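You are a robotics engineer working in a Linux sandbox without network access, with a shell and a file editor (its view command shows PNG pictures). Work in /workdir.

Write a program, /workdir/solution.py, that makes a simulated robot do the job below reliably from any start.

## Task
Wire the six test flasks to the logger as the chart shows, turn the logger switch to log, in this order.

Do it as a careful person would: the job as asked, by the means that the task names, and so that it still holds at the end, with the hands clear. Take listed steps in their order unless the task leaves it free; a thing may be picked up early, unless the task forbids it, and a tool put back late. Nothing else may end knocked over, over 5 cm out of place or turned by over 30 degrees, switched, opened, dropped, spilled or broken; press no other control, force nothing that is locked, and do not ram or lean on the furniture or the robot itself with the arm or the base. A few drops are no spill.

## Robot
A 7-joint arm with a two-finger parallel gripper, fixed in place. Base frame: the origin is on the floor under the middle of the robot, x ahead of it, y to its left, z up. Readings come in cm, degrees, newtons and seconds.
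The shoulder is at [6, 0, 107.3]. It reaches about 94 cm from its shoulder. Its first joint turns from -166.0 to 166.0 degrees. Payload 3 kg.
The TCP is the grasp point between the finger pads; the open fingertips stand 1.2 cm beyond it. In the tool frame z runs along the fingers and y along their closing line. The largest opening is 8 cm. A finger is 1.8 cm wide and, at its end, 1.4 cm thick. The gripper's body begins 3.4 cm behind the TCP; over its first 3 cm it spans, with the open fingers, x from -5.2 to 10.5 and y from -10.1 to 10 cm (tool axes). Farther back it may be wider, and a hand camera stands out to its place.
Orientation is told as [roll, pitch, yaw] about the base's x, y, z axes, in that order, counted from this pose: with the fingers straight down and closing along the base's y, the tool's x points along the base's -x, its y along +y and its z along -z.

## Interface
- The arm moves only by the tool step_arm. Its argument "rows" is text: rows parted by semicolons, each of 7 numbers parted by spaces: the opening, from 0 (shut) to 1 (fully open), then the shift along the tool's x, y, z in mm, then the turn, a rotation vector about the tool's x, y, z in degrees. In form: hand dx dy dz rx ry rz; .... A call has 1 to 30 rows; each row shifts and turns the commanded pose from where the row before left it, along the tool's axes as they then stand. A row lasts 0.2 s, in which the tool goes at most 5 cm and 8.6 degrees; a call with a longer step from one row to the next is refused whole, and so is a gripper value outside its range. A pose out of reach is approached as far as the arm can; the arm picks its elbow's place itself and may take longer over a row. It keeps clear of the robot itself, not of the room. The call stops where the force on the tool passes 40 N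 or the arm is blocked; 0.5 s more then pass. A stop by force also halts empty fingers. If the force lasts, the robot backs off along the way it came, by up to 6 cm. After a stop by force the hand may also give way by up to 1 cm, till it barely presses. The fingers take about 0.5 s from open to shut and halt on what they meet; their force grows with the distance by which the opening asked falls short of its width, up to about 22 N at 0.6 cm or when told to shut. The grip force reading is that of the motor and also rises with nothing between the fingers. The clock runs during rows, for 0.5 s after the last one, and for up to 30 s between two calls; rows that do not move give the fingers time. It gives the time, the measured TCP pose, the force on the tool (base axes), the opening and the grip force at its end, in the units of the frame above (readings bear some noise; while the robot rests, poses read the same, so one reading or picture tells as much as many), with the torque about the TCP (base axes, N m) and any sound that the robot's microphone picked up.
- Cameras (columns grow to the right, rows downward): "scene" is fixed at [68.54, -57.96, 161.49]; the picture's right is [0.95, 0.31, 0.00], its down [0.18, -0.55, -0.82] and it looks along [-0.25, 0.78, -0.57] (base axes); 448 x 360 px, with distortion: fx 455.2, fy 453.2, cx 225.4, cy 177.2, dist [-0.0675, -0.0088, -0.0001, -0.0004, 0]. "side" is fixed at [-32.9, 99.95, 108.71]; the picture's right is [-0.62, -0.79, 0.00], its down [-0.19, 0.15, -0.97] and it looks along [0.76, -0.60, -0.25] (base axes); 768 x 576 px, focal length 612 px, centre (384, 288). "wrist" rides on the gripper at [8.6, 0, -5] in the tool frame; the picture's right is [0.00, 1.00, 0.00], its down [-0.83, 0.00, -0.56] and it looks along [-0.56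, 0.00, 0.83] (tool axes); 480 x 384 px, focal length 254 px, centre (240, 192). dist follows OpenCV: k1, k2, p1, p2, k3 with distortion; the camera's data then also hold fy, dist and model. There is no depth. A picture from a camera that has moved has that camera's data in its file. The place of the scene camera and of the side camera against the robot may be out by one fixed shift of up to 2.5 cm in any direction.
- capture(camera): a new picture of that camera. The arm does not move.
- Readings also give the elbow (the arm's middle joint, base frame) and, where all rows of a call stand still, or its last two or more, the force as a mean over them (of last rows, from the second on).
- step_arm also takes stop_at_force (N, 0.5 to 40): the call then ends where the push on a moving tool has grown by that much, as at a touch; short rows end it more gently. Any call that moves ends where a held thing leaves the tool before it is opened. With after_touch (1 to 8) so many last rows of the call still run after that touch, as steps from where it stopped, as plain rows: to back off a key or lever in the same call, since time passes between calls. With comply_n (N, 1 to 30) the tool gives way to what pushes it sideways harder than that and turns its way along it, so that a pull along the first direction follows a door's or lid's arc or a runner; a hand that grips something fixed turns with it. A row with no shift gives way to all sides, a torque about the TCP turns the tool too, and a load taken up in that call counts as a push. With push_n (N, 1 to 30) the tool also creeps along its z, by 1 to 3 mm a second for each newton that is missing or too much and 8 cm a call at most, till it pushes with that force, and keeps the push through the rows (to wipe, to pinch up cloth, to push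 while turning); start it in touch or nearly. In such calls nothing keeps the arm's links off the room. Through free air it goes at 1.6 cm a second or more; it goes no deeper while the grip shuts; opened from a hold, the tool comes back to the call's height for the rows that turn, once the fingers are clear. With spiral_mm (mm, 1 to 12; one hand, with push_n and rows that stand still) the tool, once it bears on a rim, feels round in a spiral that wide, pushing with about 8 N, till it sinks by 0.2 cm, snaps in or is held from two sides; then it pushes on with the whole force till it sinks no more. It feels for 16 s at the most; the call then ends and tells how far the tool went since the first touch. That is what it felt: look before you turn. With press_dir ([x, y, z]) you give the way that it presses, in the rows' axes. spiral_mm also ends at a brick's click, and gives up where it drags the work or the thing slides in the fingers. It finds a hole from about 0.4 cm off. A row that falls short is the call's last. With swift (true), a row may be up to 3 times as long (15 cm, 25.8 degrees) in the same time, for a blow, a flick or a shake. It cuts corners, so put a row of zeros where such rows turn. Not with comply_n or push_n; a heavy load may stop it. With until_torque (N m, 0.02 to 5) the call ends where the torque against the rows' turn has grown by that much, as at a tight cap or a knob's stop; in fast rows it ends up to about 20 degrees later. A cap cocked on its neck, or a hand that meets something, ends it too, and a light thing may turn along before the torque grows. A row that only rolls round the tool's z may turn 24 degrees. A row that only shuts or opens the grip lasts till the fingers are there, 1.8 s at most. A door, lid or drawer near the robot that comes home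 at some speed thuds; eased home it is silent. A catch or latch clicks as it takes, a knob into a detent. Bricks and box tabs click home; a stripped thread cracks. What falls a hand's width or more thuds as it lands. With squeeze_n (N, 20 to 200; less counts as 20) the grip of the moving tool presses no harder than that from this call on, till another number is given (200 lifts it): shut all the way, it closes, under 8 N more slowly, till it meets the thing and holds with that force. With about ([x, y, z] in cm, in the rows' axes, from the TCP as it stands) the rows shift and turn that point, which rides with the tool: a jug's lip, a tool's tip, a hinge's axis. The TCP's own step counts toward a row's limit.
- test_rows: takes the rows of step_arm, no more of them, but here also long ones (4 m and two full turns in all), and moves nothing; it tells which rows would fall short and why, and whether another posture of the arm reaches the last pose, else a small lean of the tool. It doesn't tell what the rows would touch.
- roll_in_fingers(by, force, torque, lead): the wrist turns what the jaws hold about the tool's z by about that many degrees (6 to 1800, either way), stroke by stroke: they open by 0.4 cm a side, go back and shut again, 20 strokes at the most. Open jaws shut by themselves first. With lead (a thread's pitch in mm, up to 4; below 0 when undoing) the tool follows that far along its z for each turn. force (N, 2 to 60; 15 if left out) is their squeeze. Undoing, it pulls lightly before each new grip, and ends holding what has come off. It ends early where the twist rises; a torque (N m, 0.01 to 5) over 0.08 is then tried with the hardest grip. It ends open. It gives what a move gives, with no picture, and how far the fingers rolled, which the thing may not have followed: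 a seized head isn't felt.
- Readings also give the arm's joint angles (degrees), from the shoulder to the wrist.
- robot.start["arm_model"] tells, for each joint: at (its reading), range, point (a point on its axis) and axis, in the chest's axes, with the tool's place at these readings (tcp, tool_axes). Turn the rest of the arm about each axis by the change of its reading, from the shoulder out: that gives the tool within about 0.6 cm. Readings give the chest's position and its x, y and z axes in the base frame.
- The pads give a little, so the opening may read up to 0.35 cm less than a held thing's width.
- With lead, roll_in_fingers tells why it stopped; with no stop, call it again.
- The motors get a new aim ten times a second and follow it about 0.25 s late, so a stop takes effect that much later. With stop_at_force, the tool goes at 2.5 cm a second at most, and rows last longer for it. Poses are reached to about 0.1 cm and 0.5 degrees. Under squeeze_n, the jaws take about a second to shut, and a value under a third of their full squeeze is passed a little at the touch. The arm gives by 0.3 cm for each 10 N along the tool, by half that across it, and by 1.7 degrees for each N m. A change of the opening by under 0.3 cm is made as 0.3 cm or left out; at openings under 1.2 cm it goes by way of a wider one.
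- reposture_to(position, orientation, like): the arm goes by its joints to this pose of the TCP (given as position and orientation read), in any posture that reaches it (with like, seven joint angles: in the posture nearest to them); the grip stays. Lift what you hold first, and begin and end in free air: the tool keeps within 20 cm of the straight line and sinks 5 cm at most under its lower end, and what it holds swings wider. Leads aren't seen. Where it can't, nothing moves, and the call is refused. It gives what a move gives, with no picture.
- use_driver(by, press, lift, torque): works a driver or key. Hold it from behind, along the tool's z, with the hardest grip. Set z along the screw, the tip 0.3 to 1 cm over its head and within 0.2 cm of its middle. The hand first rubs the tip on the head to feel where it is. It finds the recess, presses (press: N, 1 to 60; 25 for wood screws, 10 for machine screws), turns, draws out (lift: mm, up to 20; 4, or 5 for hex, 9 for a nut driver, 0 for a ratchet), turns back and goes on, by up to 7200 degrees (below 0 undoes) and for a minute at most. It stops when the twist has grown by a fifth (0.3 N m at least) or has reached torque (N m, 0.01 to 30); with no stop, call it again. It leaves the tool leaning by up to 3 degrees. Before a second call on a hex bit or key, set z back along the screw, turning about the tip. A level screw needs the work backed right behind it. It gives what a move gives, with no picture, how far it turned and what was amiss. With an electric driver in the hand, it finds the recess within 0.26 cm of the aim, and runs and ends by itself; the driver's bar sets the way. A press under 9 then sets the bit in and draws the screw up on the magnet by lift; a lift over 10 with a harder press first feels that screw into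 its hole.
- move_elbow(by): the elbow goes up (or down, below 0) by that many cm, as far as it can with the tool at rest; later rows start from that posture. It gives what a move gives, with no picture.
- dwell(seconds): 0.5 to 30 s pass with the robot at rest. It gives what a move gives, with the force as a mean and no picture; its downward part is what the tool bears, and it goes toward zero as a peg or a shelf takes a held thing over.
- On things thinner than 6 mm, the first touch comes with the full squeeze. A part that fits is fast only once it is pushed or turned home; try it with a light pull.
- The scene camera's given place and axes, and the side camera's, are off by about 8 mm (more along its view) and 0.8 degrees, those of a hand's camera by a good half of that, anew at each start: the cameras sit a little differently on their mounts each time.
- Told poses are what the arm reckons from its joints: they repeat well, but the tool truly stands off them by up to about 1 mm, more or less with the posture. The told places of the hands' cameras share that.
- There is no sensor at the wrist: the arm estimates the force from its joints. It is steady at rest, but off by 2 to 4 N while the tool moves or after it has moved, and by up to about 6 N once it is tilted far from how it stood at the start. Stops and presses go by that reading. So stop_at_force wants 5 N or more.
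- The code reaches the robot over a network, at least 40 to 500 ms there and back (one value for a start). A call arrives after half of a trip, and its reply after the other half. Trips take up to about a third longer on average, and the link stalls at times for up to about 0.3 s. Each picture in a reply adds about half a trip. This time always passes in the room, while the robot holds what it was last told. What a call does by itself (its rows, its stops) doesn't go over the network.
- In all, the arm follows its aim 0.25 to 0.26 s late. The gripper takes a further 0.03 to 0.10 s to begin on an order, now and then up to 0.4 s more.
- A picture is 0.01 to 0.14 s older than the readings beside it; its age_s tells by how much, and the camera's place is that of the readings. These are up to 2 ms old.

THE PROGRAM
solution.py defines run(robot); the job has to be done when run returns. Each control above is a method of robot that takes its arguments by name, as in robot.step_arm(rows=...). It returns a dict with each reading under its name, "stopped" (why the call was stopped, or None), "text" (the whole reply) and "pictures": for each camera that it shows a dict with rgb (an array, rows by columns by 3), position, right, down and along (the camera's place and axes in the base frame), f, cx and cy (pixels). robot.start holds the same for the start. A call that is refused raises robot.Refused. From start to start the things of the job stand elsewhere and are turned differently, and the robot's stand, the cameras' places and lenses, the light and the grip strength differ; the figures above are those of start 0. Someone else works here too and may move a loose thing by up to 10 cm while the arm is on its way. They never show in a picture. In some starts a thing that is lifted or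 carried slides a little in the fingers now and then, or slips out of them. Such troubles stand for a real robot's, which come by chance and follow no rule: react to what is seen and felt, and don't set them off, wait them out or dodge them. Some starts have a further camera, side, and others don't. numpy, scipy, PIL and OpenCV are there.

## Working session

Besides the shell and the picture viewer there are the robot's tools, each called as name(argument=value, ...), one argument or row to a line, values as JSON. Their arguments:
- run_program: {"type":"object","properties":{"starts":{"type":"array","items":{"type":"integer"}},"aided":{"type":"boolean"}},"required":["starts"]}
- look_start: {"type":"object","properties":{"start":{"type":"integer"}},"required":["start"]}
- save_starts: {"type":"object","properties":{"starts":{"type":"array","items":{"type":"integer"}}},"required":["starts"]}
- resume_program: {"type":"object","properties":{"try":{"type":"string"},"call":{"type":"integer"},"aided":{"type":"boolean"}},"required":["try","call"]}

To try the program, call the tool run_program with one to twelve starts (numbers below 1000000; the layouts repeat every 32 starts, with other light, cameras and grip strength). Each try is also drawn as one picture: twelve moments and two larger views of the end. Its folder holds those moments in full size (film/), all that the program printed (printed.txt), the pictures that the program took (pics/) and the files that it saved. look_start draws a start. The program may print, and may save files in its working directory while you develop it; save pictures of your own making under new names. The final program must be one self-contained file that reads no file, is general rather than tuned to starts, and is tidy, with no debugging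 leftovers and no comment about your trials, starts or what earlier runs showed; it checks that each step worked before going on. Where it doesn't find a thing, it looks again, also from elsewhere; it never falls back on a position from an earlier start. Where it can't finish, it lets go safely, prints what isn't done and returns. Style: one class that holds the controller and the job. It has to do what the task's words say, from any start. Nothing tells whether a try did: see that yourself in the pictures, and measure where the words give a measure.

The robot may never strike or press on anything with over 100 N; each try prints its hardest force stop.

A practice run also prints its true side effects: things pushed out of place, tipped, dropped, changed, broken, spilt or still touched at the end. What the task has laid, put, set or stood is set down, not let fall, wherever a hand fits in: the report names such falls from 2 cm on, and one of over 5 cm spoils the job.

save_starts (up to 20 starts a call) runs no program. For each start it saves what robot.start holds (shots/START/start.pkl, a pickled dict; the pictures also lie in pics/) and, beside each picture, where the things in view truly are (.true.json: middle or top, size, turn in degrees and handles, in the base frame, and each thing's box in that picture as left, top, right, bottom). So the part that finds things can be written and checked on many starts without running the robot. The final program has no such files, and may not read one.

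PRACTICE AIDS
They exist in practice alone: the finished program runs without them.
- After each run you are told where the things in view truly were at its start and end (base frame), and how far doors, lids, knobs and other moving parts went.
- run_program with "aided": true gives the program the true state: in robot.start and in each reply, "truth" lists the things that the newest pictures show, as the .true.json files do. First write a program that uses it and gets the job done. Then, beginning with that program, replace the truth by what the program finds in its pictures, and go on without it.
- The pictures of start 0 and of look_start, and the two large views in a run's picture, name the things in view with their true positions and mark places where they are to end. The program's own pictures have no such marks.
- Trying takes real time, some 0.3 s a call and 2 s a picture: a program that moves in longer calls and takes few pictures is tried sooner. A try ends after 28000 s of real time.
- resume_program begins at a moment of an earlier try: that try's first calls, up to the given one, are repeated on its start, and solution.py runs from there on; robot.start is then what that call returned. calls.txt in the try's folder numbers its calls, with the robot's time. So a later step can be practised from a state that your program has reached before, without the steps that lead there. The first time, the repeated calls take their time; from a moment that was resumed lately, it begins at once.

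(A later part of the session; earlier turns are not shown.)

View /workdir/v/a.png

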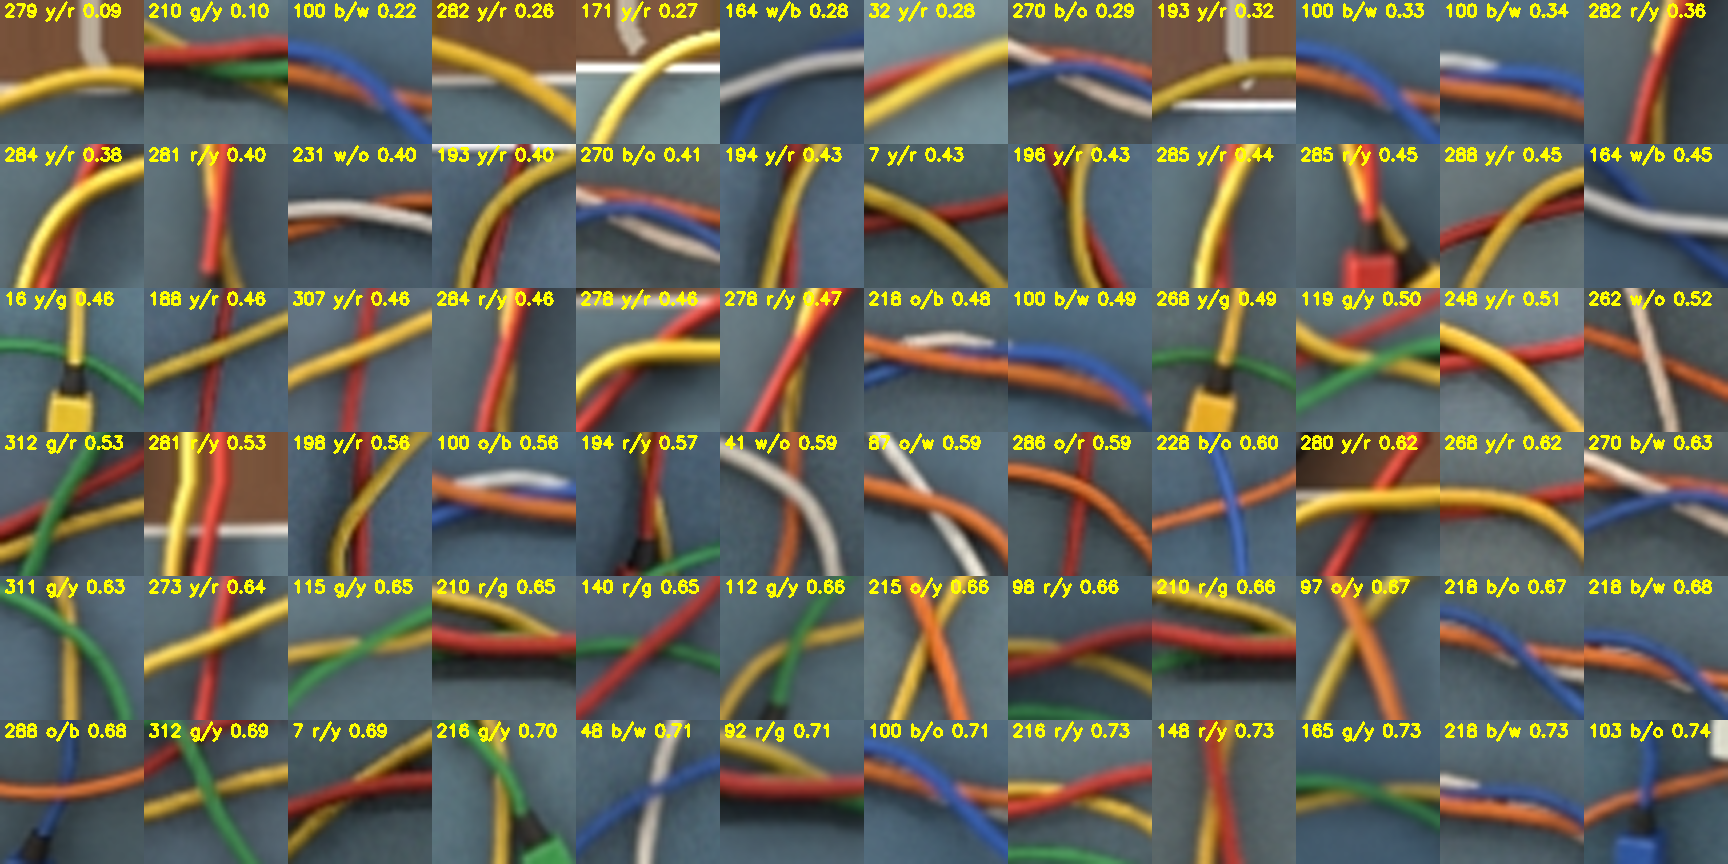

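```bash
cd /workdir && wc -l src/*.py && cat src/00_head.py && cat src/50_plan.py
```

```text
  104 src/00_head.py
  108 src/10_motion.py
   56 src/20_camera.py
  175 src/30_rig.py
   95 src/35_chart.py
  147 src/40_plugs.py
   46 src/45_held.py
   24 src/47_cables.py
  218 src/50_plan.py
  370 src/60_job.py
   26 src/dev.py
   35 src/main_fault.py
    4 src/main_final.py
   71 src/main_first.py
    7 src/main_job.py
   18 src/main_probe.py
   11 src/main_resume.py
   12 src/main_survey.py
 1527 total
"""Wire six test flasks to a logger as the chart shows, then turn the logger's switch to LOG.

Lengths are in cm and angles in degrees. Nearly everything is worked out in the rig frame: its
origin is on the bench under the middle of the logger's front, x points into the logger, y to
the left and z up.
"""
from contextlib import suppress
from functools import partial
from itertools import product
from types import SimpleNamespace

import cv2
import numpy as np
from scipy import ndimage
from scipy.optimize import least_squares, linear_sum_assignment
from scipy.spatial import cKDTree
from scipy.spatial.transform import Rotation


def turn(axis, angle):
    """The matrix of a rotation about x, y or z."""
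    return Rotation.from_euler(axis, angle, degrees=True).as_matrix()


def grid(xs, ys, zs):
    """All points with these coordinates."""
    return np.array([(x, y, z) for x in xs for y in ys for z in zs], float)


def ramp(value, low, high):
    """0 at low and 1 at high, level beyond them."""
    return np.clip((value - low) / (high - low), 0, 1)


def wrap(angle):
    """The same angle between -180 and 180."""
    return (angle + 180) % 360 - 180


def sample(image, uv):
    """Bilinear values of an image at pixel places of any shape (..., 2)."""
    at = [uv[..., 1], uv[..., 0]]
    if image.ndim == 2:
        return ndimage.map_coordinates(image, at, order=1, mode='nearest')
    return np.stack([sample(image[..., k], uv) for k in range(image.shape[2])], -1)


class Wirer:
    """Finds the rig, reads its chart, plugs in the leads and turns the switch."""

    # The rig's dimensions.
    BENCH_HEIGHT = 73.0
    CHANNELS = grid([0], [10, 6, 2, -2, -6, -10], [4.0])
    FLASKS = grid([-0.05], [37, 28.5, 20, -20, -28.5, -37], [15.0])
    KNOB = np.array([6.0, 0.0, 11.2])
    EDGE = -30.0
    CHART_COLUMNS = (-0.92, 2.16)
    # Opposite corners of the logger, of the two rows of flasks and of their base boards.
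    SOLIDS = np.array([[(0, -13, -1), (12, 13, 8.2)],
                       [(-0.2, 16.5, -1), (10, 40.5, 18)], [(-0.2, -40.5, -1), (10, -16.5, 18)],
                       [(-1.3, 15.5, -1), (10, 41.5, 0.9)], [(-1.3, -41.5, -1), (10, -15.5, 0.9)]])
    # Half the size of a plug's body, and the leads' colours as multiples of the bench's.
    PLUG = np.array([1.5, 0.65, 0.65])
    PLUG_ROUNDING = 0.15
    CABLE = 0.22
    SLEEVE = ((-1.5, 0.43), (-2.6, 0.22))
    COLOURS = {'red': (2.28, 0.57, 0.43), 'orange': (2.72, 1.09, 0.33), 'yellow': (2.67, 1.72, 0.38),
               'green': (0.70, 1.35, 0.63), 'blue': (0.66, 0.88, 1.42), 'white': (2.77, 2.10, 1.73)}
    BLACK = (0.46, 0.36, 0.31)
    # The robot's dimensions.
    SHOULDER = np.array([6.0, 0.0, 107.3])
    FINGERS_DOWN = np.diag([-1.0, 1.0, -1.0])
    HAND = np.r_[grid([-1.7, 1.7], [-10.1, -7.5, 7.5, 10.1], [-4, -9]),
                 grid([-2.8, 2.8], [-5, -2.5, 2.5, 5], [-4.5, -9]),
                 grid([-5.2], [-1.7, 0, 1.7], [-4.3, -9]), grid([10.5], [-2, 0, 2], [-5.5, -8]),
                 grid([-0.9, 0.9], [-2.4, 0, 2.4], [1.3])]
    GRIP_Z = 1.85
    GRIPPED = 1.23
    PINCH_Z = 1.4
    PINCH_OPENING = 1.6
    PINCHED = 0.35
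    UNSAFE = 3.0
    REACH = 69.0
    MOST_YAW = 165.0
    # Where the TCP stands, and the hand's tilt, to look over the bench.
    LOOKOUTS = [((-15, y, 24), -14) for y in (0, 31, -31)] + [((-8, y, 26), -5) for y in (0, 20, -20, 42, -42)]

    def __init__(self, robot):
        self.robot = robot
        self.reading = robot.start
        self.origin, self.axes = np.zeros(3), np.eye(3)
        self.aim = self.measured()
        self.opening = robot.start['grip_width']
        self.mount = np.zeros(6)
        self.bias = np.zeros(3)
        self.bench = None
        self.sockets = []
        self.heard = set()
        self.missed = []
        self.doubt = None
        self.moves = dict.fromkeys(self.COLOURS, 0)
        place, axes = self.camera_data(robot.start['pictures']['wrist'])
        self.tool_in_camera = (self.aim[0] - place) @ axes, axes.T @ self.aim[1]


    # ---------------------------------------------------------------- planning

    def survey(self, place, tilt):
        """Looks down on the bench from a place. Gives the picture, with the loose plugs and their cables."""
        self.opening = 8
        self.travel(place, self.hand(0, tilt))
        view = self.look()
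        if self.bench is None:
            self.learn_bench(view)
        wanted = [colour for colour in self.COLOURS if any(s.colour == colour and not s.filled for s in self.sockets)]
        view.plugs = self.loose_plugs(self.paint(view), wanted)
        for plug in view.plugs:
            plug.cable = self.trace(view, plug.colour, self.along(plug.pose, -2.6), [plug.pose[3] + 180])
        dbg('survey', len(self.robot.log), ' '.join('%s(%.1f,%.1f,%.0f)%.2f' % (p.colour[:2], *p.pose[[0, 1, 3]], p.score) for p in view.plugs))
        return view

    @staticmethod
    def along(pose, ahead, aside=0):
        """A point ahead of a lying plug's middle, or of a point of a cable."""
        return pose[:3] + turn('z', pose[3]) @ [ahead, aside, 0]

    def foreign(self, view, colour, points):
        """How much of other leads than one a picture shows at some points."""
        return sample(view.leads - view.colour[colour], self.project(view, points))

    def grip_pose(self, pose, grip):
        """The tool pose that takes a plug in a given way."""
        place = pose[:3] + self.plug_axes(pose) @ [grip.ahead, grip.aside, 0.8]
        return np.maximum(place, [-np.inf, -np.inf, self.GRIP_Z]), self.hand(pose[3], grip.tilt + pose[4])

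    def awkwardness(self, place, axes):
        """A cost for a tool pose that is close to the rig, far from the shoulder or turned too far round."""
        yaw = np.degrees(np.arctan2(-axes[0, 1], axes[1, 1]))
        return self.UNSAFE * max(ramp(self.headroom(place, axes, 16), 0.8, 0.15) ** 2,
                                 ramp(self.stretch(place, axes), self.REACH, self.REACH + 2.5) ** 2,
                                 not self.least_yaw(place) <= yaw < self.MOST_YAW + 1)

    def roll_for(self, socket, tilt):
        """The least roll of the hand that brings a socket well within reach, and the stretch left."""
        for roll in np.array([0, 8, 15]) * np.sign(socket.place[1]):
            stretch = self.stretch(socket.place + [-1.2, 0, 1.2], self.hand(0, tilt, roll))
            if stretch < self.REACH - 1:
                break
        return roll, stretch

    def crowding(self, view, plug, centre, axes, opening):
        """A cost for other plugs that lie where the open fingers are to come down."""
        cost, shape = 0, grid(np.linspace(-2.2, 1.5, 10), [-0.65, 0, 0.65], [0])
        for other in view.plugs:
            if other is not plug:
                body = other.pose[:3] + shape @ turn('z', other.pose[3]).T
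                x, y, _ = np.abs((body - centre) @ axes).T
                cost += 1.5 * ramp(np.maximum(x - 0.9, y - opening / 2 - 1.4).min(), 0.3, -0.4)
        return cost

    def clutter(self, view, plug, grip):
        """How much of other leads lies over a plug, between it and the fingers, or under the fingers."""
        axes, inner = turn('z', plug.pose[3]), grip.opening / 2
        centre = self.along(plug.pose, grip.ahead + 0.25, grip.aside) * [1, 1, 0]
        top = plug.pose[:3] + grid(np.linspace(-2.5, 2.5, 21), [-0.4, 0, 0.4], [0.7]) @ axes.T
        cost = 6 * self.foreign(view, plug.colour, top).mean()
        for weight, asides, heights in ((2, np.linspace(0.75, inner + 0.2, 4), [0.6, 1.6, 3]),
                                        (1, np.linspace(inner, inner + 1.4, 7), [0.6, 1.6])):
            zone = centre + grid(np.linspace(-1.1, 1.1, 9), np.r_[asides, -asides], heights) @ axes.T
            cost += weight * self.foreign(view, plug.colour, zone).mean()
        return cost + self.crowding(view, plug, centre, axes, grip.opening)

    def misses(self, colour, place, within):
        """How often the fingers have failed to get a lead near a place."""
        return sum(colour == missed and np.linalg.norm(where - place[:3]) < within for missed, where in self.missed)

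    def best_grip(self, view, plug, socket=None):
        """The way to take a plug that best keeps clear of everything else and reaches its socket."""
        grips = []
        for tilt, ahead in product((12, 20, 24), (-0.5, -0.1, -0.9, -1.2)):
            cost = self.awkwardness(*self.grip_pose(plug.pose, SimpleNamespace(tilt=tilt, ahead=ahead, aside=0)))
            cost += 0.008 * (tilt - 12) + 0.15 * abs(ahead + 0.5) + 0.4 * ramp(abs(plug.pose[3]), 60, 160)
            if socket:
                cost += 0.3 * ramp(self.roll_for(socket, tilt)[1], self.REACH - 2, self.REACH + 1)
            for opening, aside in ((2.4, 0), (2.0, 0), (2.2, -0.2), (2.2, 0.2)):
                grip = SimpleNamespace(tilt=tilt, ahead=ahead, aside=aside, opening=opening)
                grip.cost = cost + 0.2 * (2.4 - opening + abs(aside)) + self.clutter(view, plug, grip)
                grips.append(grip)
        grip = min(grips, key=lambda grip: grip.cost)
        grip.cost += 1.2 * self.misses(plug.colour, plug.pose, 1)
        return grip

    def pinned(self, view, plug):
        """A cost for other leads that cross over a plug's cable and would be lifted with it."""
        behind = 0.5 * np.arange(len(plug.cable))
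        over = ramp(self.foreign(view, plug.colour, plug.cable), 0.3, 0.6)
        return (over * np.interp(behind, [3, 7, 20, 30], [0.8, 0.35, 0.15, 0])).max()

    @staticmethod
    def hoisting(cable, socket, upper, covered=1):
        """How surely a plug is left hanging because its cable, the upper one, covers a cable that is lifted
        to a socket."""
        gaps, nearest = cKDTree(upper[:, :2]).query(cable[:, :2])
        behind = np.r_[0, np.linalg.norm(np.diff(upper, axis=0), axis=1).cumsum()][nearest]
        lifted = ramp(0.5 * np.arange(len(cable)) / socket.place[2], 3, 1.5)
        return (covered * ramp(gaps, 0.8, 0.5) * lifted * ramp(behind, 22, 12)).max()

    @staticmethod
    def trail(plug, tail, drop):
        """Where a plug's cable is likely to lie once its tail is at some place, so high above the bench:
        straight back at first, then straight to the first point of it that is not pulled along."""
        back = 2 + min(drop, 4)
        bend = tail[:2] - [back, 0]
        needed = back + 0.5 * drop + np.linalg.norm(plug.cable[:, :2] - bend, axis=1)
        enough = np.r_[0.5 * np.arange(len(needed) - 1) >= needed[:-1], True]
        return np.r_[np.linspace(tail[:2] + [3, 0], bend, 16), np.linspace(bend, plug.cable[enough.argmax(), :2], 60)]

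    @staticmethod
    def burial(trail, places):
        """How surely a cable on some trail comes to lie on plugs at some places."""
        return ramp(cKDTree(trail).query(places[..., :2])[0], 3.2, 1.4)

    def walled_in(self, plug, socket):
        """Whether a plug in a socket would keep the hand from a loose plug."""
        def room():
            return max(self.headroom(*self.grip_pose(plug.pose, SimpleNamespace(tilt=tilt, ahead=-1.0, aside=0)), 16)
                       for tilt in (12, 24))

        before, socket.filled = room(), True
        after, socket.filled = room(), False
        return after < min(0.6, before - 0.1)

    def assess(self, view, socket):
        """What it would take to fill a socket now, and which other plug would suffer most. None if no
        plug of its colour is in the picture."""
        own = [plug for plug in view.plugs if plug.colour == socket.colour]
        if not own:
            return None
        plug = min(own, key=lambda plug: np.linalg.norm(plug.pose[:2] - socket.place[:2]))
        option = SimpleNamespace(socket=socket, plug=plug, grip=self.best_grip(view, plug, socket), harm=0, victim=None,
                                 trail=self.trail(plug, socket.place - [4.1, 0, 0], socket.place[2]))
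        option.trouble = option.grip.cost + self.pinned(view, plug)
        others = [other for other in view.plugs if other.colour != plug.colour]
        harms = []
        for other in others:
            covered = ramp(sample(view.colour[other.colour], self.project(view, plug.cable)), 0.3, 0.6)
            harms.append(self.burial(option.trail, other.pose) + self.walled_in(other, socket)
                         + 1.5 * self.hoisting(plug.cable, socket, other.cable, covered))
        if others:
            option.harm, option.victim = sum(harms), others[np.argmax(harms)]
        option.delay = (0.1 * socket.tries - 0.01 * plug.pose[0] + 0.005 * abs(socket.place[1])
                        + 0.1 * max(abs(plug.pose[1] - socket.place[1]) - 24, 0))
        dbg('    %s grip %.2f pinned %.2f harm %.2f %s delay %.2f' % (plug.colour, option.grip.cost, option.trouble - option.grip.cost, option.harm, option.victim and option.victim.colour, option.delay), '#v')
        return option

    def best_pinch(self, view, plug):
        """Where best to take a plug's cable: near the plug, clear of other leads and beyond those
        that cross it. None if there is no such place."""
        cable, pinches = plug.cable, []
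        crossed = ramp(self.foreign(view, plug.colour, cable), 0.3, 0.6)
        for k in np.flatnonzero(self.open_bench(view, cable - [1.5, 0, 0]) & self.open_bench(view, cable)):
            if not 3 <= k < min(len(cable) - 2, 32):
                continue
            ahead = cable[k - 2] - cable[k + 2]
            heading = np.degrees(np.arctan2(ahead[1], ahead[0]))
            flipped = heading < self.least_yaw(cable[k])
            yaw = min(heading + 180 * flipped, self.MOST_YAW)
            axes = turn('z', yaw)
            fingers = cable[k] + grid(np.linspace(-1.2, 1.2, 9), np.linspace(-2.2, 2.2, 15), [0]) @ axes.T
            own = sample(view.colour[plug.colour], self.project(view, cable[k - 2:k + 3])).mean()
            cost = (0.02 * k + 8 * self.foreign(view, plug.colour, fingers).mean() + 2 * (1 - own)
                    + 0.5 * crossed[k:k + 12].max() + self.crowding(view, plug, cable[k], axes, self.PINCH_OPENING)
                    + self.misses(plug.colour, cable[k], 2))
            for tilt in (0, 15):
                place = np.r_[cable[k, :2], self.PINCH_Z]
                pinches.append(SimpleNamespace(
                    pose=np.r_[cable[k], yaw], tilt=tilt, behind=2.6 + 0.5 * k, flipped=flipped,
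                    cost=cost + 0.005 * tilt + self.awkwardness(place, self.hand(yaw, tilt))))
        return min((pinch for pinch in pinches if pinch.cost < self.UNSAFE), key=lambda pinch: pinch.cost, default=None)

    def anchors(self, colour):
        """Where a lead is plugged in."""
        return [socket.place for socket in self.sockets if socket.filled and socket.colour == colour]

    def parking_place(self, view, plug, rivals, behind):
        """A free place for a plug that is held so far behind its middle, clear of the other leads and
        of the trails that its rivals are going to take."""
        xs, ys = np.arange(self.EDGE, 0, 0.25), np.arange(-50, 50, 0.25)
        cells = grid(xs, ys, [self.CABLE]).reshape(len(xs), len(ys), 3)
        taken = (self.foreign(view, plug.colour, cells) > 0.4) | ~self.inside(view, self.project(view, cells))
        obstacles = cKDTree(np.r_[cells[taken][:, :2], plug.cable[30:, :2]])
        places = grid(np.arange(-21, -9.5), np.round(plug.pose[1]) + np.arange(-14, 15), [self.PLUG[2]])
        room = obstacles.query(places[:, None, :2] + [[-2.5, 0], [-1, 0], [0.5, 0], [2.5, 0]])[0].min(1)
        shifts = np.linalg.norm(places - plug.pose[:3], axis=1)
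        costs = (2 * ramp(room, 3.2, 0.5) + 0.03 * shifts + ramp(shifts, 5, 2) + ramp(np.abs(places[:, 1]), 40, 43)
                 + 0.3 * np.maximum(self.EDGE + 2 + behind - places[:, 0], 0))
        for rival in rivals:
            costs += 1.5 * ramp(cKDTree(rival.trail).query(places[:, :2])[0], 5, 1.5)
        for anchor in self.anchors(plug.colour):
            spans = np.linalg.norm(np.r_[plug.pose[None, :3], places] - anchor, axis=1)
            costs += 0.3 * np.maximum(spans[1:] - max(spans[0] + 2, 24), 0)
        others = np.array([other.pose for other in view.plugs if other is not plug]).reshape(-1, 6)
        best = np.argsort(costs)[:120]
        for k in best:
            trail = self.trail(plug, places[k] - [2.6, 0, 0], 0)
            costs[k] += (self.burial(trail, others).sum() + self.awkwardness(places[k] + [0, 0, 1.2], self.hand(0, 20))
                         + 0.6 * sum(self.hoisting(rival.plug.cable, rival.socket, trail) for rival in rivals))
        return places[best[costs[best].argmin()]]

    def loose_end(self, view, socket):
        """A stand-in for a plug that does not show: the end of its cable as far as that can be followed."""
        cells = grid(np.arange(self.EDGE, 0, 0.3), np.arange(-54, 54, 0.3), [self.CABLE])
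        own = cv2.GaussianBlur(view.colour[socket.colour], (0, 0), 2)
        found = sample(own, self.project(view, cells)) * self.open_bench(view, cells)
        cable = cells[[found.argmax()]]
        for _ in range(2):
            cable = self.trace(view, socket.colour, cable[-1], np.arange(0, 360, 15), 70)
        fixed = self.anchors(socket.colour)
        gaps = np.linalg.norm(cable[[0, -1]] - (fixed[0] if fixed else socket.place), axis=1)
        if (gaps[0] < gaps[1]) == bool(fixed):
            cable = cable[::-1]
        return SimpleNamespace(colour=socket.colour, pose=np.r_[cable[0], 0, 0, 0], cable=cable)
```

```bash
cd /workdir && cat src/60_job.py && cat t30.py && cat s2.py
```

```text
    # ---------------------------------------------------------------- handling plugs

    def hover(self, place, axes, opening):
        """Goes to just above a pose on the bench and gives the picture from there, or None if stopped."""
        self.opening = opening
        high, low = ((place - back * axes[:, 2], axes) for back in (15, 5))
        if self.move(high) and self.move(low, step=2, settle=True):
            return self.paint(self.look())
        return None

    def seize(self, place, axes, width):
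        """Lowers the open fingers to a pose and shuts them. Tells whether they hold a thing of some width."""
        opening = self.opening
        self.move((place - 3.5 * axes[:, 2], axes), step=2)
        self.move((place, axes), step=0.5, stop_at_force=8, settle=True)
        dbg('  down', self.tool()[0] - place, self.reading['force'])
        if self.tool()[0][2] < place[2] + 0.35 and abs(self.grip(0) - width) < 0.2:
            return True
        dbg('  BAD GRIP', self.reading['grip_width'], self.tool()[0][2] - place[2])
        self.grip(opening)
        return False

    def pick(self, plug, grip):
        """Takes a plug from the bench. Gives its middle in tool axes, or None if it was not got."""
        pose, view = plug.pose, self.hover(*self.grip_pose(plug.pose, grip), grip.opening)
        close = view and self.read_plug([view], plug.colour, pose, [0.8, 0.8, 0, 12, 0, 0])
        dbg('  hover', len(self.robot.log), close and (close.pose - plug.pose)[[0, 1, 3]], close and close.score)
        if close and abs(wrap(close.pose[3] - pose[3])) < 30:
            ahead, aside, _ = (close.pose[:3] - pose[:3]) @ turn('z', pose[3])
            yaw = pose[3] + wrap(close.pose[3] - pose[3]) / 2
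            pose = np.r_[self.along(pose, np.clip(ahead, -0.3, 0.3), aside), yaw, pose[4:]]
        still_there = view and self.coverage(view, plug.colour, pose) > 0.4
        if still_there and self.seize(*self.grip_pose(pose, grip), self.GRIPPED):
            place, axes = self.tool()
            return (pose[:3] - place) @ axes * [1, 0, 1]
        self.missed.append((plug.colour, plug.pose[:3]))
        self.doubt = plug
        return None

    def pick_cable(self, plug, pinch):
        """Takes a cable from the bench. Tells whether it was got."""
        axes = self.hand(pinch.pose[3], pinch.tilt)
        view = self.hover(np.r_[pinch.pose[:2], self.PINCH_Z], axes, self.PINCH_OPENING)
        if view:
            asides = np.arange(-2, 2.01, 0.1)
            points = np.array([[self.along(pinch.pose, ahead, aside) for ahead in (-0.5, 0, 0.5)] for aside in asides])
            found = ndimage.gaussian_filter1d(sample(view.colour[plug.colour], self.project(view, points)).mean(1), 1.5)
            best = np.argmax(found - 0.1 * np.abs(asides))
            dbg('  pinch', len(self.robot.log), asides[best], found[best])
            if found[best] > 0.3 and self.seize(np.r_[points[best, 1, :2], self.PINCH_Z], axes, self.PINCHED):
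                return True
        self.missed.append((plug.colour, pinch.pose[:3]))
        self.doubt = plug
        return False

    def release(self):
        """Opens the fingers and draws them clear."""
        self.aim = self.measured()
        self.grip(min(self.reading['grip_width'] + 1, 8))
        place, axes = self.tool()
        self.move((place - 3 * axes[:, 2], axes), step=1.5)

    def drag(self, *poses):
        """Moves low among the leads. Where one of them holds the hand back, it gives way and ends there."""
        start = self.tool()[0]
        if not self.move(*poses, step=1.5, swing=6, stop_at_force=10):
            dbg('  SNAGGED', self.tool()[0], self.reading['force'])
            back = (start - self.tool()[0]) * [1, 1, 0]
            self.shift(back * min(2.5 / (np.linalg.norm(back) + 0.1), 1), step=0.5)

    def put_down(self, spot, tilt):
        """Lays the held plug on the bench at a spot, pointing at the rig."""
        here, held = self.tool()
        axes = self.hand(0, tilt)
        self.drag((np.r_[min(here[0] - 1, -8), here[1], max(here[2], 5)], held), (np.r_[spot[:2] + [1, 0], 5], axes))
        place, axes = self.tool()
        self.move((np.r_[place[:2] - [1, 0], self.GRIP_Z + 0.1], axes), step=0.5, stop_at_force=8)
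        self.release()

    def relocate(self, view, plug, rivals, by_cable=False):
        """Moves a plug to a free place, by its body or else by its cable. Tells whether it was tried."""
        grip, pinch = None if by_cable else self.best_grip(view, plug), self.best_pinch(view, plug)
        if grip and grip.cost + self.pinned(view, plug) < (0.3 + pinch.cost if pinch else self.UNSAFE):
            spot = self.parking_place(view, plug, rivals, 0)
            dbg('  PARK', plug.colour, plug.pose[[0, 1, 3]], spot[:2], grip.cost, pinch and pinch.cost)
            if self.pick(plug, grip) is not None:
                self.put_down(spot + [grip.ahead, 0, 0], grip.tilt)
        elif pinch:
            spot = self.parking_place(view, plug, rivals, pinch.behind)
            dbg('  TOW', plug.colour, plug.pose[[0, 1, 3]], spot[:2], pinch.pose[[0, 1, 3]], pinch.behind, pinch.cost, grip and grip.cost)
            if self.pick_cable(plug, pinch):
                self.tow(plug, pinch, spot)
        else:
            return False
        self.moves[plug.colour] += 1
        return True

    def tow(self, plug, pinch, spot):
        """Draws a plug along behind its held cable: first out the way the cable runs, then to a spot, but
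        never so far as to tug at the lead's other end."""
        here, held = self.tool()
        axes, height = self.hand(self.MOST_YAW * pinch.flipped), self.PINCH_Z + 1.6
        out = here + 4 * (1 if pinch.flipped else -1) * turn('z', pinch.pose[3])[:, 0]
        end = np.clip(spot[0] - pinch.behind, self.EDGE + 1.5, -16)
        way = np.array([here[:2], [np.clip(out[0], self.EDGE, here[0]), out[1]],
                        [min(end + 5, -15), spot[1]], [end, spot[1]]])
        for anchor in self.anchors(plug.colour):
            tail = anchor[:2] - [4.1, 0]
            length = 0.85 * (0.5 * len(plug.cable) + 2.6 - pinch.behind + np.linalg.norm(plug.cable[-1, :2] - tail))
            spans = np.linalg.norm(way - tail, axis=1, keepdims=True)
            way = tail + (way - tail) * np.minimum(max(length, spans[0, 0]) / spans, 1)
            dbg('  leash', length, spans.ravel())
        self.drag(*zip(np.c_[way, [height, height, height, self.PINCH_Z + 0.4]], (held, held, axes, axes)))
        dbg('  towed', self.reading['grip_width'], self.reading['force'])
        self.release()

    def push(self, home, axes):
        """Pushes the held plug to where the tool has it home. A pin that meets the rim feels for the hole,
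        and one that binds is pushed harder. The snap comes a little short of home, so a last push follows
        it. Tells whether the plug was heard to snap in."""
        self.heard.clear()
        self.move((home + [0.9, 0, 0], axes), step=0.2, stop_at_force=20)
        dbg('  push', self.tool()[0] - home, self.reading['force'], self.reading.get('heard'))
        if 'snap' not in self.heard and self.reading['grip_width'] > 1 and self.tool()[0][0] < home[0] - 0.8:
            self.send([(np.zeros(3), np.zeros(3))] * 5, push_n=20, spiral_mm=4, press_dir=axes[0].tolist())
            dbg('  SPIRAL', self.tool()[0] - home, self.reading['force'], self.reading.get('heard'))
            self.aim = self.measured()
        if 'snap' not in self.heard and self.reading['grip_width'] > 1 and self.tool()[0][0] > home[0] - 0.8:
            self.shift([-0.3, 0, 0], settle=True)
            self.shift([1.8, 0, 0], step=0.2, stop_at_force=30)
            dbg('  HARDER', self.tool()[0] - home, self.reading['force'], self.reading.get('heard'))
        if 'snap' in self.heard:
            self.aim = self.measured()
            self.shift([0.7, 0, 0], step=0.15, stop_at_force=14)
            dbg('  again', self.tool()[0] - home, self.reading['force'], self.reading.get('heard'))
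        return 'snap' in self.heard

    def plug_in(self, socket, held, tilt):
        """Carries the held plug to a socket, sees how it sits in the fingers and pushes it home. Tells
        whether that worked. On the way up it draws back with its pin dipped, to shed any lead that has
        come to lie on that. Where the hole has drawn the tool aside, later plugs aim there too."""
        def pose(out, up=0):
            axes = self.hand(0, tilt, roll)
            return socket.place + self.bias + [-self.PLUG[0] - out, 0, up] - axes @ held, axes

        roll = self.roll_for(socket, tilt)[0]
        here, axes = self.tool()
        lifted, (over, level) = here - 5 * axes[:, 2], pose(4, 3)
        rise = ramp(socket.place[2], 5, 14)
        back = np.r_[min(lifted[0], -10 - 7 * rise), (lifted[1] + over[1]) / 2, over[2]]
        self.move((lifted, axes), (back, self.hand(0, tilt - 25 * rise, roll)), (over, level), step=3)
        for _ in range(3):
            if not self.move(pose(3.2), step=1.5, settle=True) or abs(self.reading['grip_width'] - self.GRIPPED) > 0.25:
                dbg('  LOST', self.reading['grip_width'])
                return False
            place, axes = self.tool()
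            believed = np.r_[place + axes @ (held * [1, 0, 1]), 0, 0, roll]
            seen = self.fit_held(self.look(), believed)
            dbg('  held', len(self.robot.log), (seen - believed)[[0, 1, 2, 4]], self.reading['grip_width'], np.rint(self.reading['joint angles']))
            held, tilt = (seen[:3] - place) @ axes * [1, 0.5, 1], tilt - seen[4]
            if not -3 < tilt < 30 or self.headroom(*pose(0)) < -0.2:
                dbg('  ASKEW', tilt, self.headroom(*pose(0)))
                return False
            self.move(pose(2.0), step=1, settle=True)
            if self.push(*pose(0)):
                self.bias += np.clip(self.tool()[0] - pose(0)[0], -0.12, 0.12) * [0, 0.6, 0.4]
                return True
            self.shift([-2, 0, 0], step=0.5)
        return False

    # ---------------------------------------------------------------- the job

    def fill(self, socket, plug, grip):
        """Tries to put a plug into its socket; if that fails, the plug is laid down again."""
        dbg('--', plug.colour, socket.name, 'try', socket.tries, {k: round(float(v), 2) for k, v in vars(grip).items()})
        socket.tries += 1
        held = self.pick(plug, grip)
        if held is not None:
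            socket.filled = grip.tilt < 30 and self.plug_in(socket, held, grip.tilt)
            lost = self.reading['grip_width'] < 0.15
            if socket.filled or lost:
                self.release()
            else:
                self.put_down(np.r_[min(plug.pose[0], -11), plug.pose[1]], 12)
            if lost:
                self.inspect([socket])
        return True

    def catch(self, sockets, side):
        """Seeks a plug for one of some sockets that does not lie flat but hangs from other leads or leans
        on something, and tries to plug it in. Tells whether there was one."""
        self.opening, views = 8, []
        for aside in (0, 9, -9):
            self.travel((-10, np.clip(side, -32, 32) + aside, 25), self.hand(0, -8))
            views.append(self.paint(self.look()))
        for socket in sockets:
            plug = self.hanging_plug(views, socket.colour, side)
            dbg('  STEREO', len(self.robot.log), socket.colour, plug and plug.pose, plug and plug.score)
            raised = plug and (plug.pose[2] >= 1.1 or abs(plug.pose[4]) >= 12)
            if not raised or self.misses(plug.colour, plug.pose, 1) > 1:
                continue
            grips = [SimpleNamespace(tilt=tilt, ahead=-0.5, aside=0, opening=3) for tilt in range(10, 100, 6)]
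            costs = [self.awkwardness(*self.grip_pose(plug.pose, grip)) + 0.01 * grip.tilt
                     + self.UNSAFE * (abs(grip.tilt + plug.pose[4]) > 38) for grip in grips]
            if min(costs) < self.UNSAFE:
                return self.fill(socket, plug, grips[np.argmin(costs)])
        return False

    def steps(self, view, sockets):
        """What could be done towards filling some sockets, best first: plugging in, or moving a plug that
        is hard to get at or in the way. Each step tells whether it could be tried."""
        options, steps = list(filter(None, (self.assess(view, socket) for socket in sockets))), []
        for option in options:
            if option.grip.cost < self.UNSAFE:
                steps.append((option.delay + option.trouble + option.harm,
                              partial(self.fill, option.socket, option.plug, option.grip)))
            plug, effort = (option.victim, option.trouble) if option.harm > option.trouble else (option.plug, 0)
            effort += 0.65 + 0.6 * self.pinned(view, plug) + 0.2 * self.moves[plug.colour]
            rivals = [other for other in options if other.plug is not plug]
            steps.append((option.delay + effort, partial(self.relocate, view, plug, rivals)))
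        return [step for _, step in sorted(steps, key=lambda step: step[0])]

    def advance(self, sockets):
        """Tries one step towards filling some sockets, looking from one place after another till there is
        one. A plug that has just been missed may be off the bench. Tells whether a step was found."""
        doubt, self.doubt = self.doubt, None
        if doubt and self.catch([socket for socket in sockets if socket.colour == doubt.colour], doubt.pose[1]):
            return True
        side, views = np.mean([socket.place[1] for socket in sockets]), []
        for place, tilt in sorted(self.LOOKOUTS, key=lambda lookout: (lookout[1], abs(lookout[0][1] - side))):
            views.append(self.survey(place, tilt))
            if any(step() for step in self.steps(views[-1], sockets)):
                return True
            if len(views) < 3 and self.catch(sockets, place[1]):
                return True
        ends = [(view, self.loose_end(view, socket)) for socket in sockets for view in views[:3]]
        ends.sort(key=lambda end: 20 * self.moves[end[1].colour] - len(end[1].cable))
        dbg('  UNSEEN', [(end.colour, len(end.cable)) for _, end in ends])
        return any(self.relocate(view, end, [], by_cable=True) for view, end in ends)

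    def standing_out(self, view, socket):
        """How far the plug in a socket stands out from its home, or None if no plug of the right colour shows."""
        outs = np.arange(-0.3, 1.8, 0.02)
        poses = np.c_[socket.place - grid(self.PLUG[0] + outs, [0], [0]), np.zeros((len(outs), 3))]
        sleeve = self.edge_strengths(view, poses, 1.5)[:, :12].mean(1)
        best = sleeve.argmax()
        dbg('    %s out %.2f sleeve %.2f cover %.2f' % (socket.name, outs[best], sleeve[best], self.coverage(view, socket.colour, poses[best])), '#v')
        clear = sleeve[best] > (0.3 if socket.colour == 'white' else 0.15)
        return outs[best] if clear and self.coverage(view, socket.colour, poses[best]) > 0.5 else None

    def reseat(self, socket, out, afresh):
        """Takes hold of a plug that stands out of its socket and pushes it in. With afresh, it is first
        drawn right out and back, to free a lead that may be caught in front of it."""
        place = socket.place + [-2 - out, 0, self.GRIP_Z - self.PLUG[2]]
        axes = self.hand(0, 12, self.roll_for(socket, 12)[0])
        dbg('  RESEAT', socket.name, out, afresh)
        self.opening = 2.4
        if self.move((place - 12 * axes[:, 2], axes), step=2) and self.seize(place, axes, self.GRIPPED):
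            if afresh and self.shift([-3, 0, 0], step=0.2):
                held = (socket.place - [self.PLUG[0] + out, 0, 0] - place) @ axes * [1, 0, 1]
                self.move((place + [-15, 0, 1], self.hand(0, -18)), step=2)
                if not self.plug_in(socket, held, 12):
                    self.put_down(np.r_[-14, socket.place[1]], 12)
                    return
            else:
                self.push(place + [out, 0, 0], axes)
        self.release()

    def inspect(self, sockets):
        """Looks at some neighbouring sockets to learn which of them are filled. A plug that stands out
        farther than its neighbours is pushed home, or plugged in afresh if that does not help. Sockets that
        do not seem filled are looked at from other sides as well."""
        doubtful, pressed = sockets, []
        for aside in (0, 2, -4, 4):
            place = np.mean([socket.place for socket in sockets], 0) + [-5, aside, 10]
            self.opening = 8
            self.travel((-9, place[1], 24), self.hand(0, 5))
            self.move((place, self.hand()), settle=True)
            view = self.paint(self.look())
            outs = {socket.name: self.standing_out(view, socket) for socket in sockets}
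            level = min(np.median([0.1, *(out for out in outs.values() if out is not None)]), 0.35)
            for socket in doubtful:
                out = outs[socket.name]
                socket.filled = out is not None and out < level + 0.16
                if out is not None and not socket.filled:
                    if pressed.count(socket.name) == 3:
                        raise RuntimeError(f'the plug in {socket.name} does not go home')
                    self.reseat(socket, out - level, afresh=pressed.count(socket.name) == 1)
                    pressed.append(socket.name)
            doubtful = [socket for socket in doubtful if not socket.filled]
            dbg('inspect', len(self.robot.log), 'EMPTY' * bool(doubtful), *[socket.name for socket in doubtful])
            if not doubtful:
                return

    def wire(self):
        """Fills the logger's sockets, then those of each rack of flasks, and checks them all."""
        groups = [[socket for socket in self.sockets if round(socket.place[1] / 30) == side] for side in (0, 1, -1)]
        for _ in range(3):
            for group in groups:
                for _ in range(8 + 2 * len(group)):
                    sockets = [socket for socket in group if not socket.filled]
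                    if not sockets or not self.advance(sockets):
                        break
            for group in groups:
                self.inspect(group)
            dbg('RESULT', [socket.name for socket in self.sockets if not socket.filled], 'tries', sum(socket.tries for socket in self.sockets), 'moves', sum(self.moves.values()))
            if all(socket.filled for socket in self.sockets):
                return
        raise RuntimeError('not every plug could be put in')

    def knob_angle(self):
        """Where the white mark on the knob points: 0 is OFF and -90 is LOG."""
        self.opening = 8
        self.travel((2, 0, 23), self.hand())
        view, angles = self.look(), np.arange(-135, 46, 3)
        lines = grid(np.linspace(0.3, 1.4, 7), [-0.22, 0, 0.22], [0]) @ turn('z', angles[:, None]).transpose(0, 2, 1)
        points = self.KNOB + grid(*[np.linspace(-0.3, 0.3, 13)] * 2, [0])[:, None, None] + lines
        grey = sample(view.grey, self.project(view, points)).reshape(-1, len(angles), 7, 3)
        ridge = (grey[..., 1] - grey[..., ::2].max(-1)).mean(-1).max(0)
        dbg('knob at', len(self.robot.log), angles[ridge.argmax()], ridge.max())
        return angles[ridge.argmax()]

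    def turn_knob(self, start):
        """Turns the knob clockwise from an angle to its stop. The hand leans away from the chart behind it."""
        def pose(angle, up=0):
            return self.KNOB + [-0.2 - 0.18 * up, 0, up], turn('y', -10) @ self.hand(angle)

        self.opening = 3
        self.move(pose(start, 10), pose(start, 3))
        self.move(pose(start), step=0.6, stop_at_force=8, settle=True)
        if 0.7 < self.grip(0) < 1.6:
            self.move(*map(pose, np.r_[np.arange(start - 6, -80, -6), np.arange(-80, -95, -1.5)]), until_torque=0.6)
        dbg('knob', self.reading.get('heard'), self.reading['grip_width'], self.reading['force'], self.reading['moment'], self.reading['joint angles'])
        self.release()

    def switch_to_log(self):
        """Turns the knob till its mark is seen to point at LOG."""
        for attempt in range(4):
            angle = self.knob_angle()
            if abs(angle + 90) < 12:
                return
            if attempt < 3:
                self.turn_knob(angle if angle < -10 else 0)
        raise RuntimeError('the switch did not turn')

    def let_go(self):
        """Lays down whatever the fingers hold."""
        if self.opening == 0:
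            here = self.tool()[0]
            if here[0] < 0 and self.reading['grip_width'] > 0.15:
                self.put_down(np.r_[-14, here[1]], 12)
            else:
                self.release()

    def work(self):
        """Does the whole job and draws the hand clear."""
        try:
            self.sockets = self.read_chart(self.find_rig())
            self.wire()
            self.switch_to_log()
            print('All six flasks are wired and the logger is switched to LOG.')
        except (RuntimeError, self.robot.Refused) as trouble:
            left = [f'{socket.colour} plug in {socket.name}' for socket in self.sockets if not socket.filled]
            left = left if self.sockets else ['wiring']
            print(f'Stopped: {trouble}. Not done:', ', '.join(left + ['switch to LOG']))
        if self.sockets:
            with suppress(self.robot.Refused):
                self.let_go()
                self.travel((-15, 0, 28), self.hand())
from s2 import *
from itertools import combinations
def crossings(a,b):
    """index pairs at which two cables cross"""
    p,q=a[:-1,None,:2],b[None,:-1,:2]; u,v=np.diff(a[:,:2],axis=0)[:,None],np.diff(b[:,:2],axis=0)[None]
    cr=lambda x,y:x[...,0]*y[...,1]-x[...,1]*y[...,0]
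    d=cr(u,v)+1e-9; s,t=cr(q-p,v)/d,cr(q-p,u)/d
    return np.argwhere((s>=0)&(s<1)&(t>=0)&(t<1))
def gap(v,cable,k,rival):
    img=np.sqrt(cv2.GaussianBlur(v.rgb,(0,0),0.5))
    at=np.clip(k+0.5+np.arange(-5,5.01,0.2),0,len(cable)-1)
    line=np.c_[[np.interp(at,np.arange(len(cable)),cable[:,i]) for i in range(3)]].T
    way=cable[min(k+3,len(cable)-1)]-cable[max(k-2,0)]; side=np.cross(way,[0,0,1])/np.linalg.norm(way)
    px=sample(img,w.project(v,line[:,None]+np.linspace(-0.3,0.3,9)[:,None]*side))
    return px
def own(colour): return np.sqrt(np.minimum(w.bench*w.COLOURS[colour],255))
def measure(v,a,i,b):
    px=gap(v,a.cable,i,b)
    A=own(a.colour); B=own(b.colour); N=np.sqrt(w.bench)
    # brightest-own lateral sample per step
    way=A/np.linalg.norm(A)
    d=np.linalg.norm(px-A,axis=2); best=px[np.arange(len(px)),d.argmin(1)]
    local=np.median(best,0)
    d=np.linalg.norm(px-local,axis=2).min(1)
    return d[15:36].max(),local
res=[]
for k in range(len(S)):
    v=get(k,False)
    for a,b in combinations(v.plugs,2):
        if a.colour==b.colour or len(a.cable)<6 or len(b.cable)<6: continue
        for i,j in crossings(a.cable,b.cable):
            (ga,la),(gb,lb)=measure(v,a,i,b),measure(v,b,j,a); n=np.linalg.norm(la-lb)
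            res.append((k,a.colour,b.colour,i,j,ga/n,gb/n,w.project(v,a.cable[i])))
pickle.dump(res,open('X.pkl','wb')); print(len(res))
r=np.array([(x[5]-x[6]) for x in res]); print(np.histogram(np.abs(r),[0,.05,.1,.15,.2,.3,.4,.6,1,9]))
from rp import *
S=pickle.load(open('S2.pkl','rb'))
_start,_=load('012_start0'); w=Wirer(SimpleNamespace(start=_start))
def get(k,paint=True):
    run,c,st,socks,small,plugs=S[k]
    vars(w).update(st); w.sockets=[SimpleNamespace(colour=a,name=b,place=p,filled=f,tries=0) for a,b,p,f in socks]
    v=SimpleNamespace(**vars(small)); v.rgb=np.float32(v.rgb); v.grey=v.rgb.mean(2); v.plugs=plugs; v.name=run[1:3]+'_'+run.split('start')[1]+':%d'%c
    return w.paint(v) if paint else v
def find(name): return next(k for k,(run,c,*_) in enumerate(S) if run[1:3]+'_'+run.split('start')[1]+':%d'%c==name)
```

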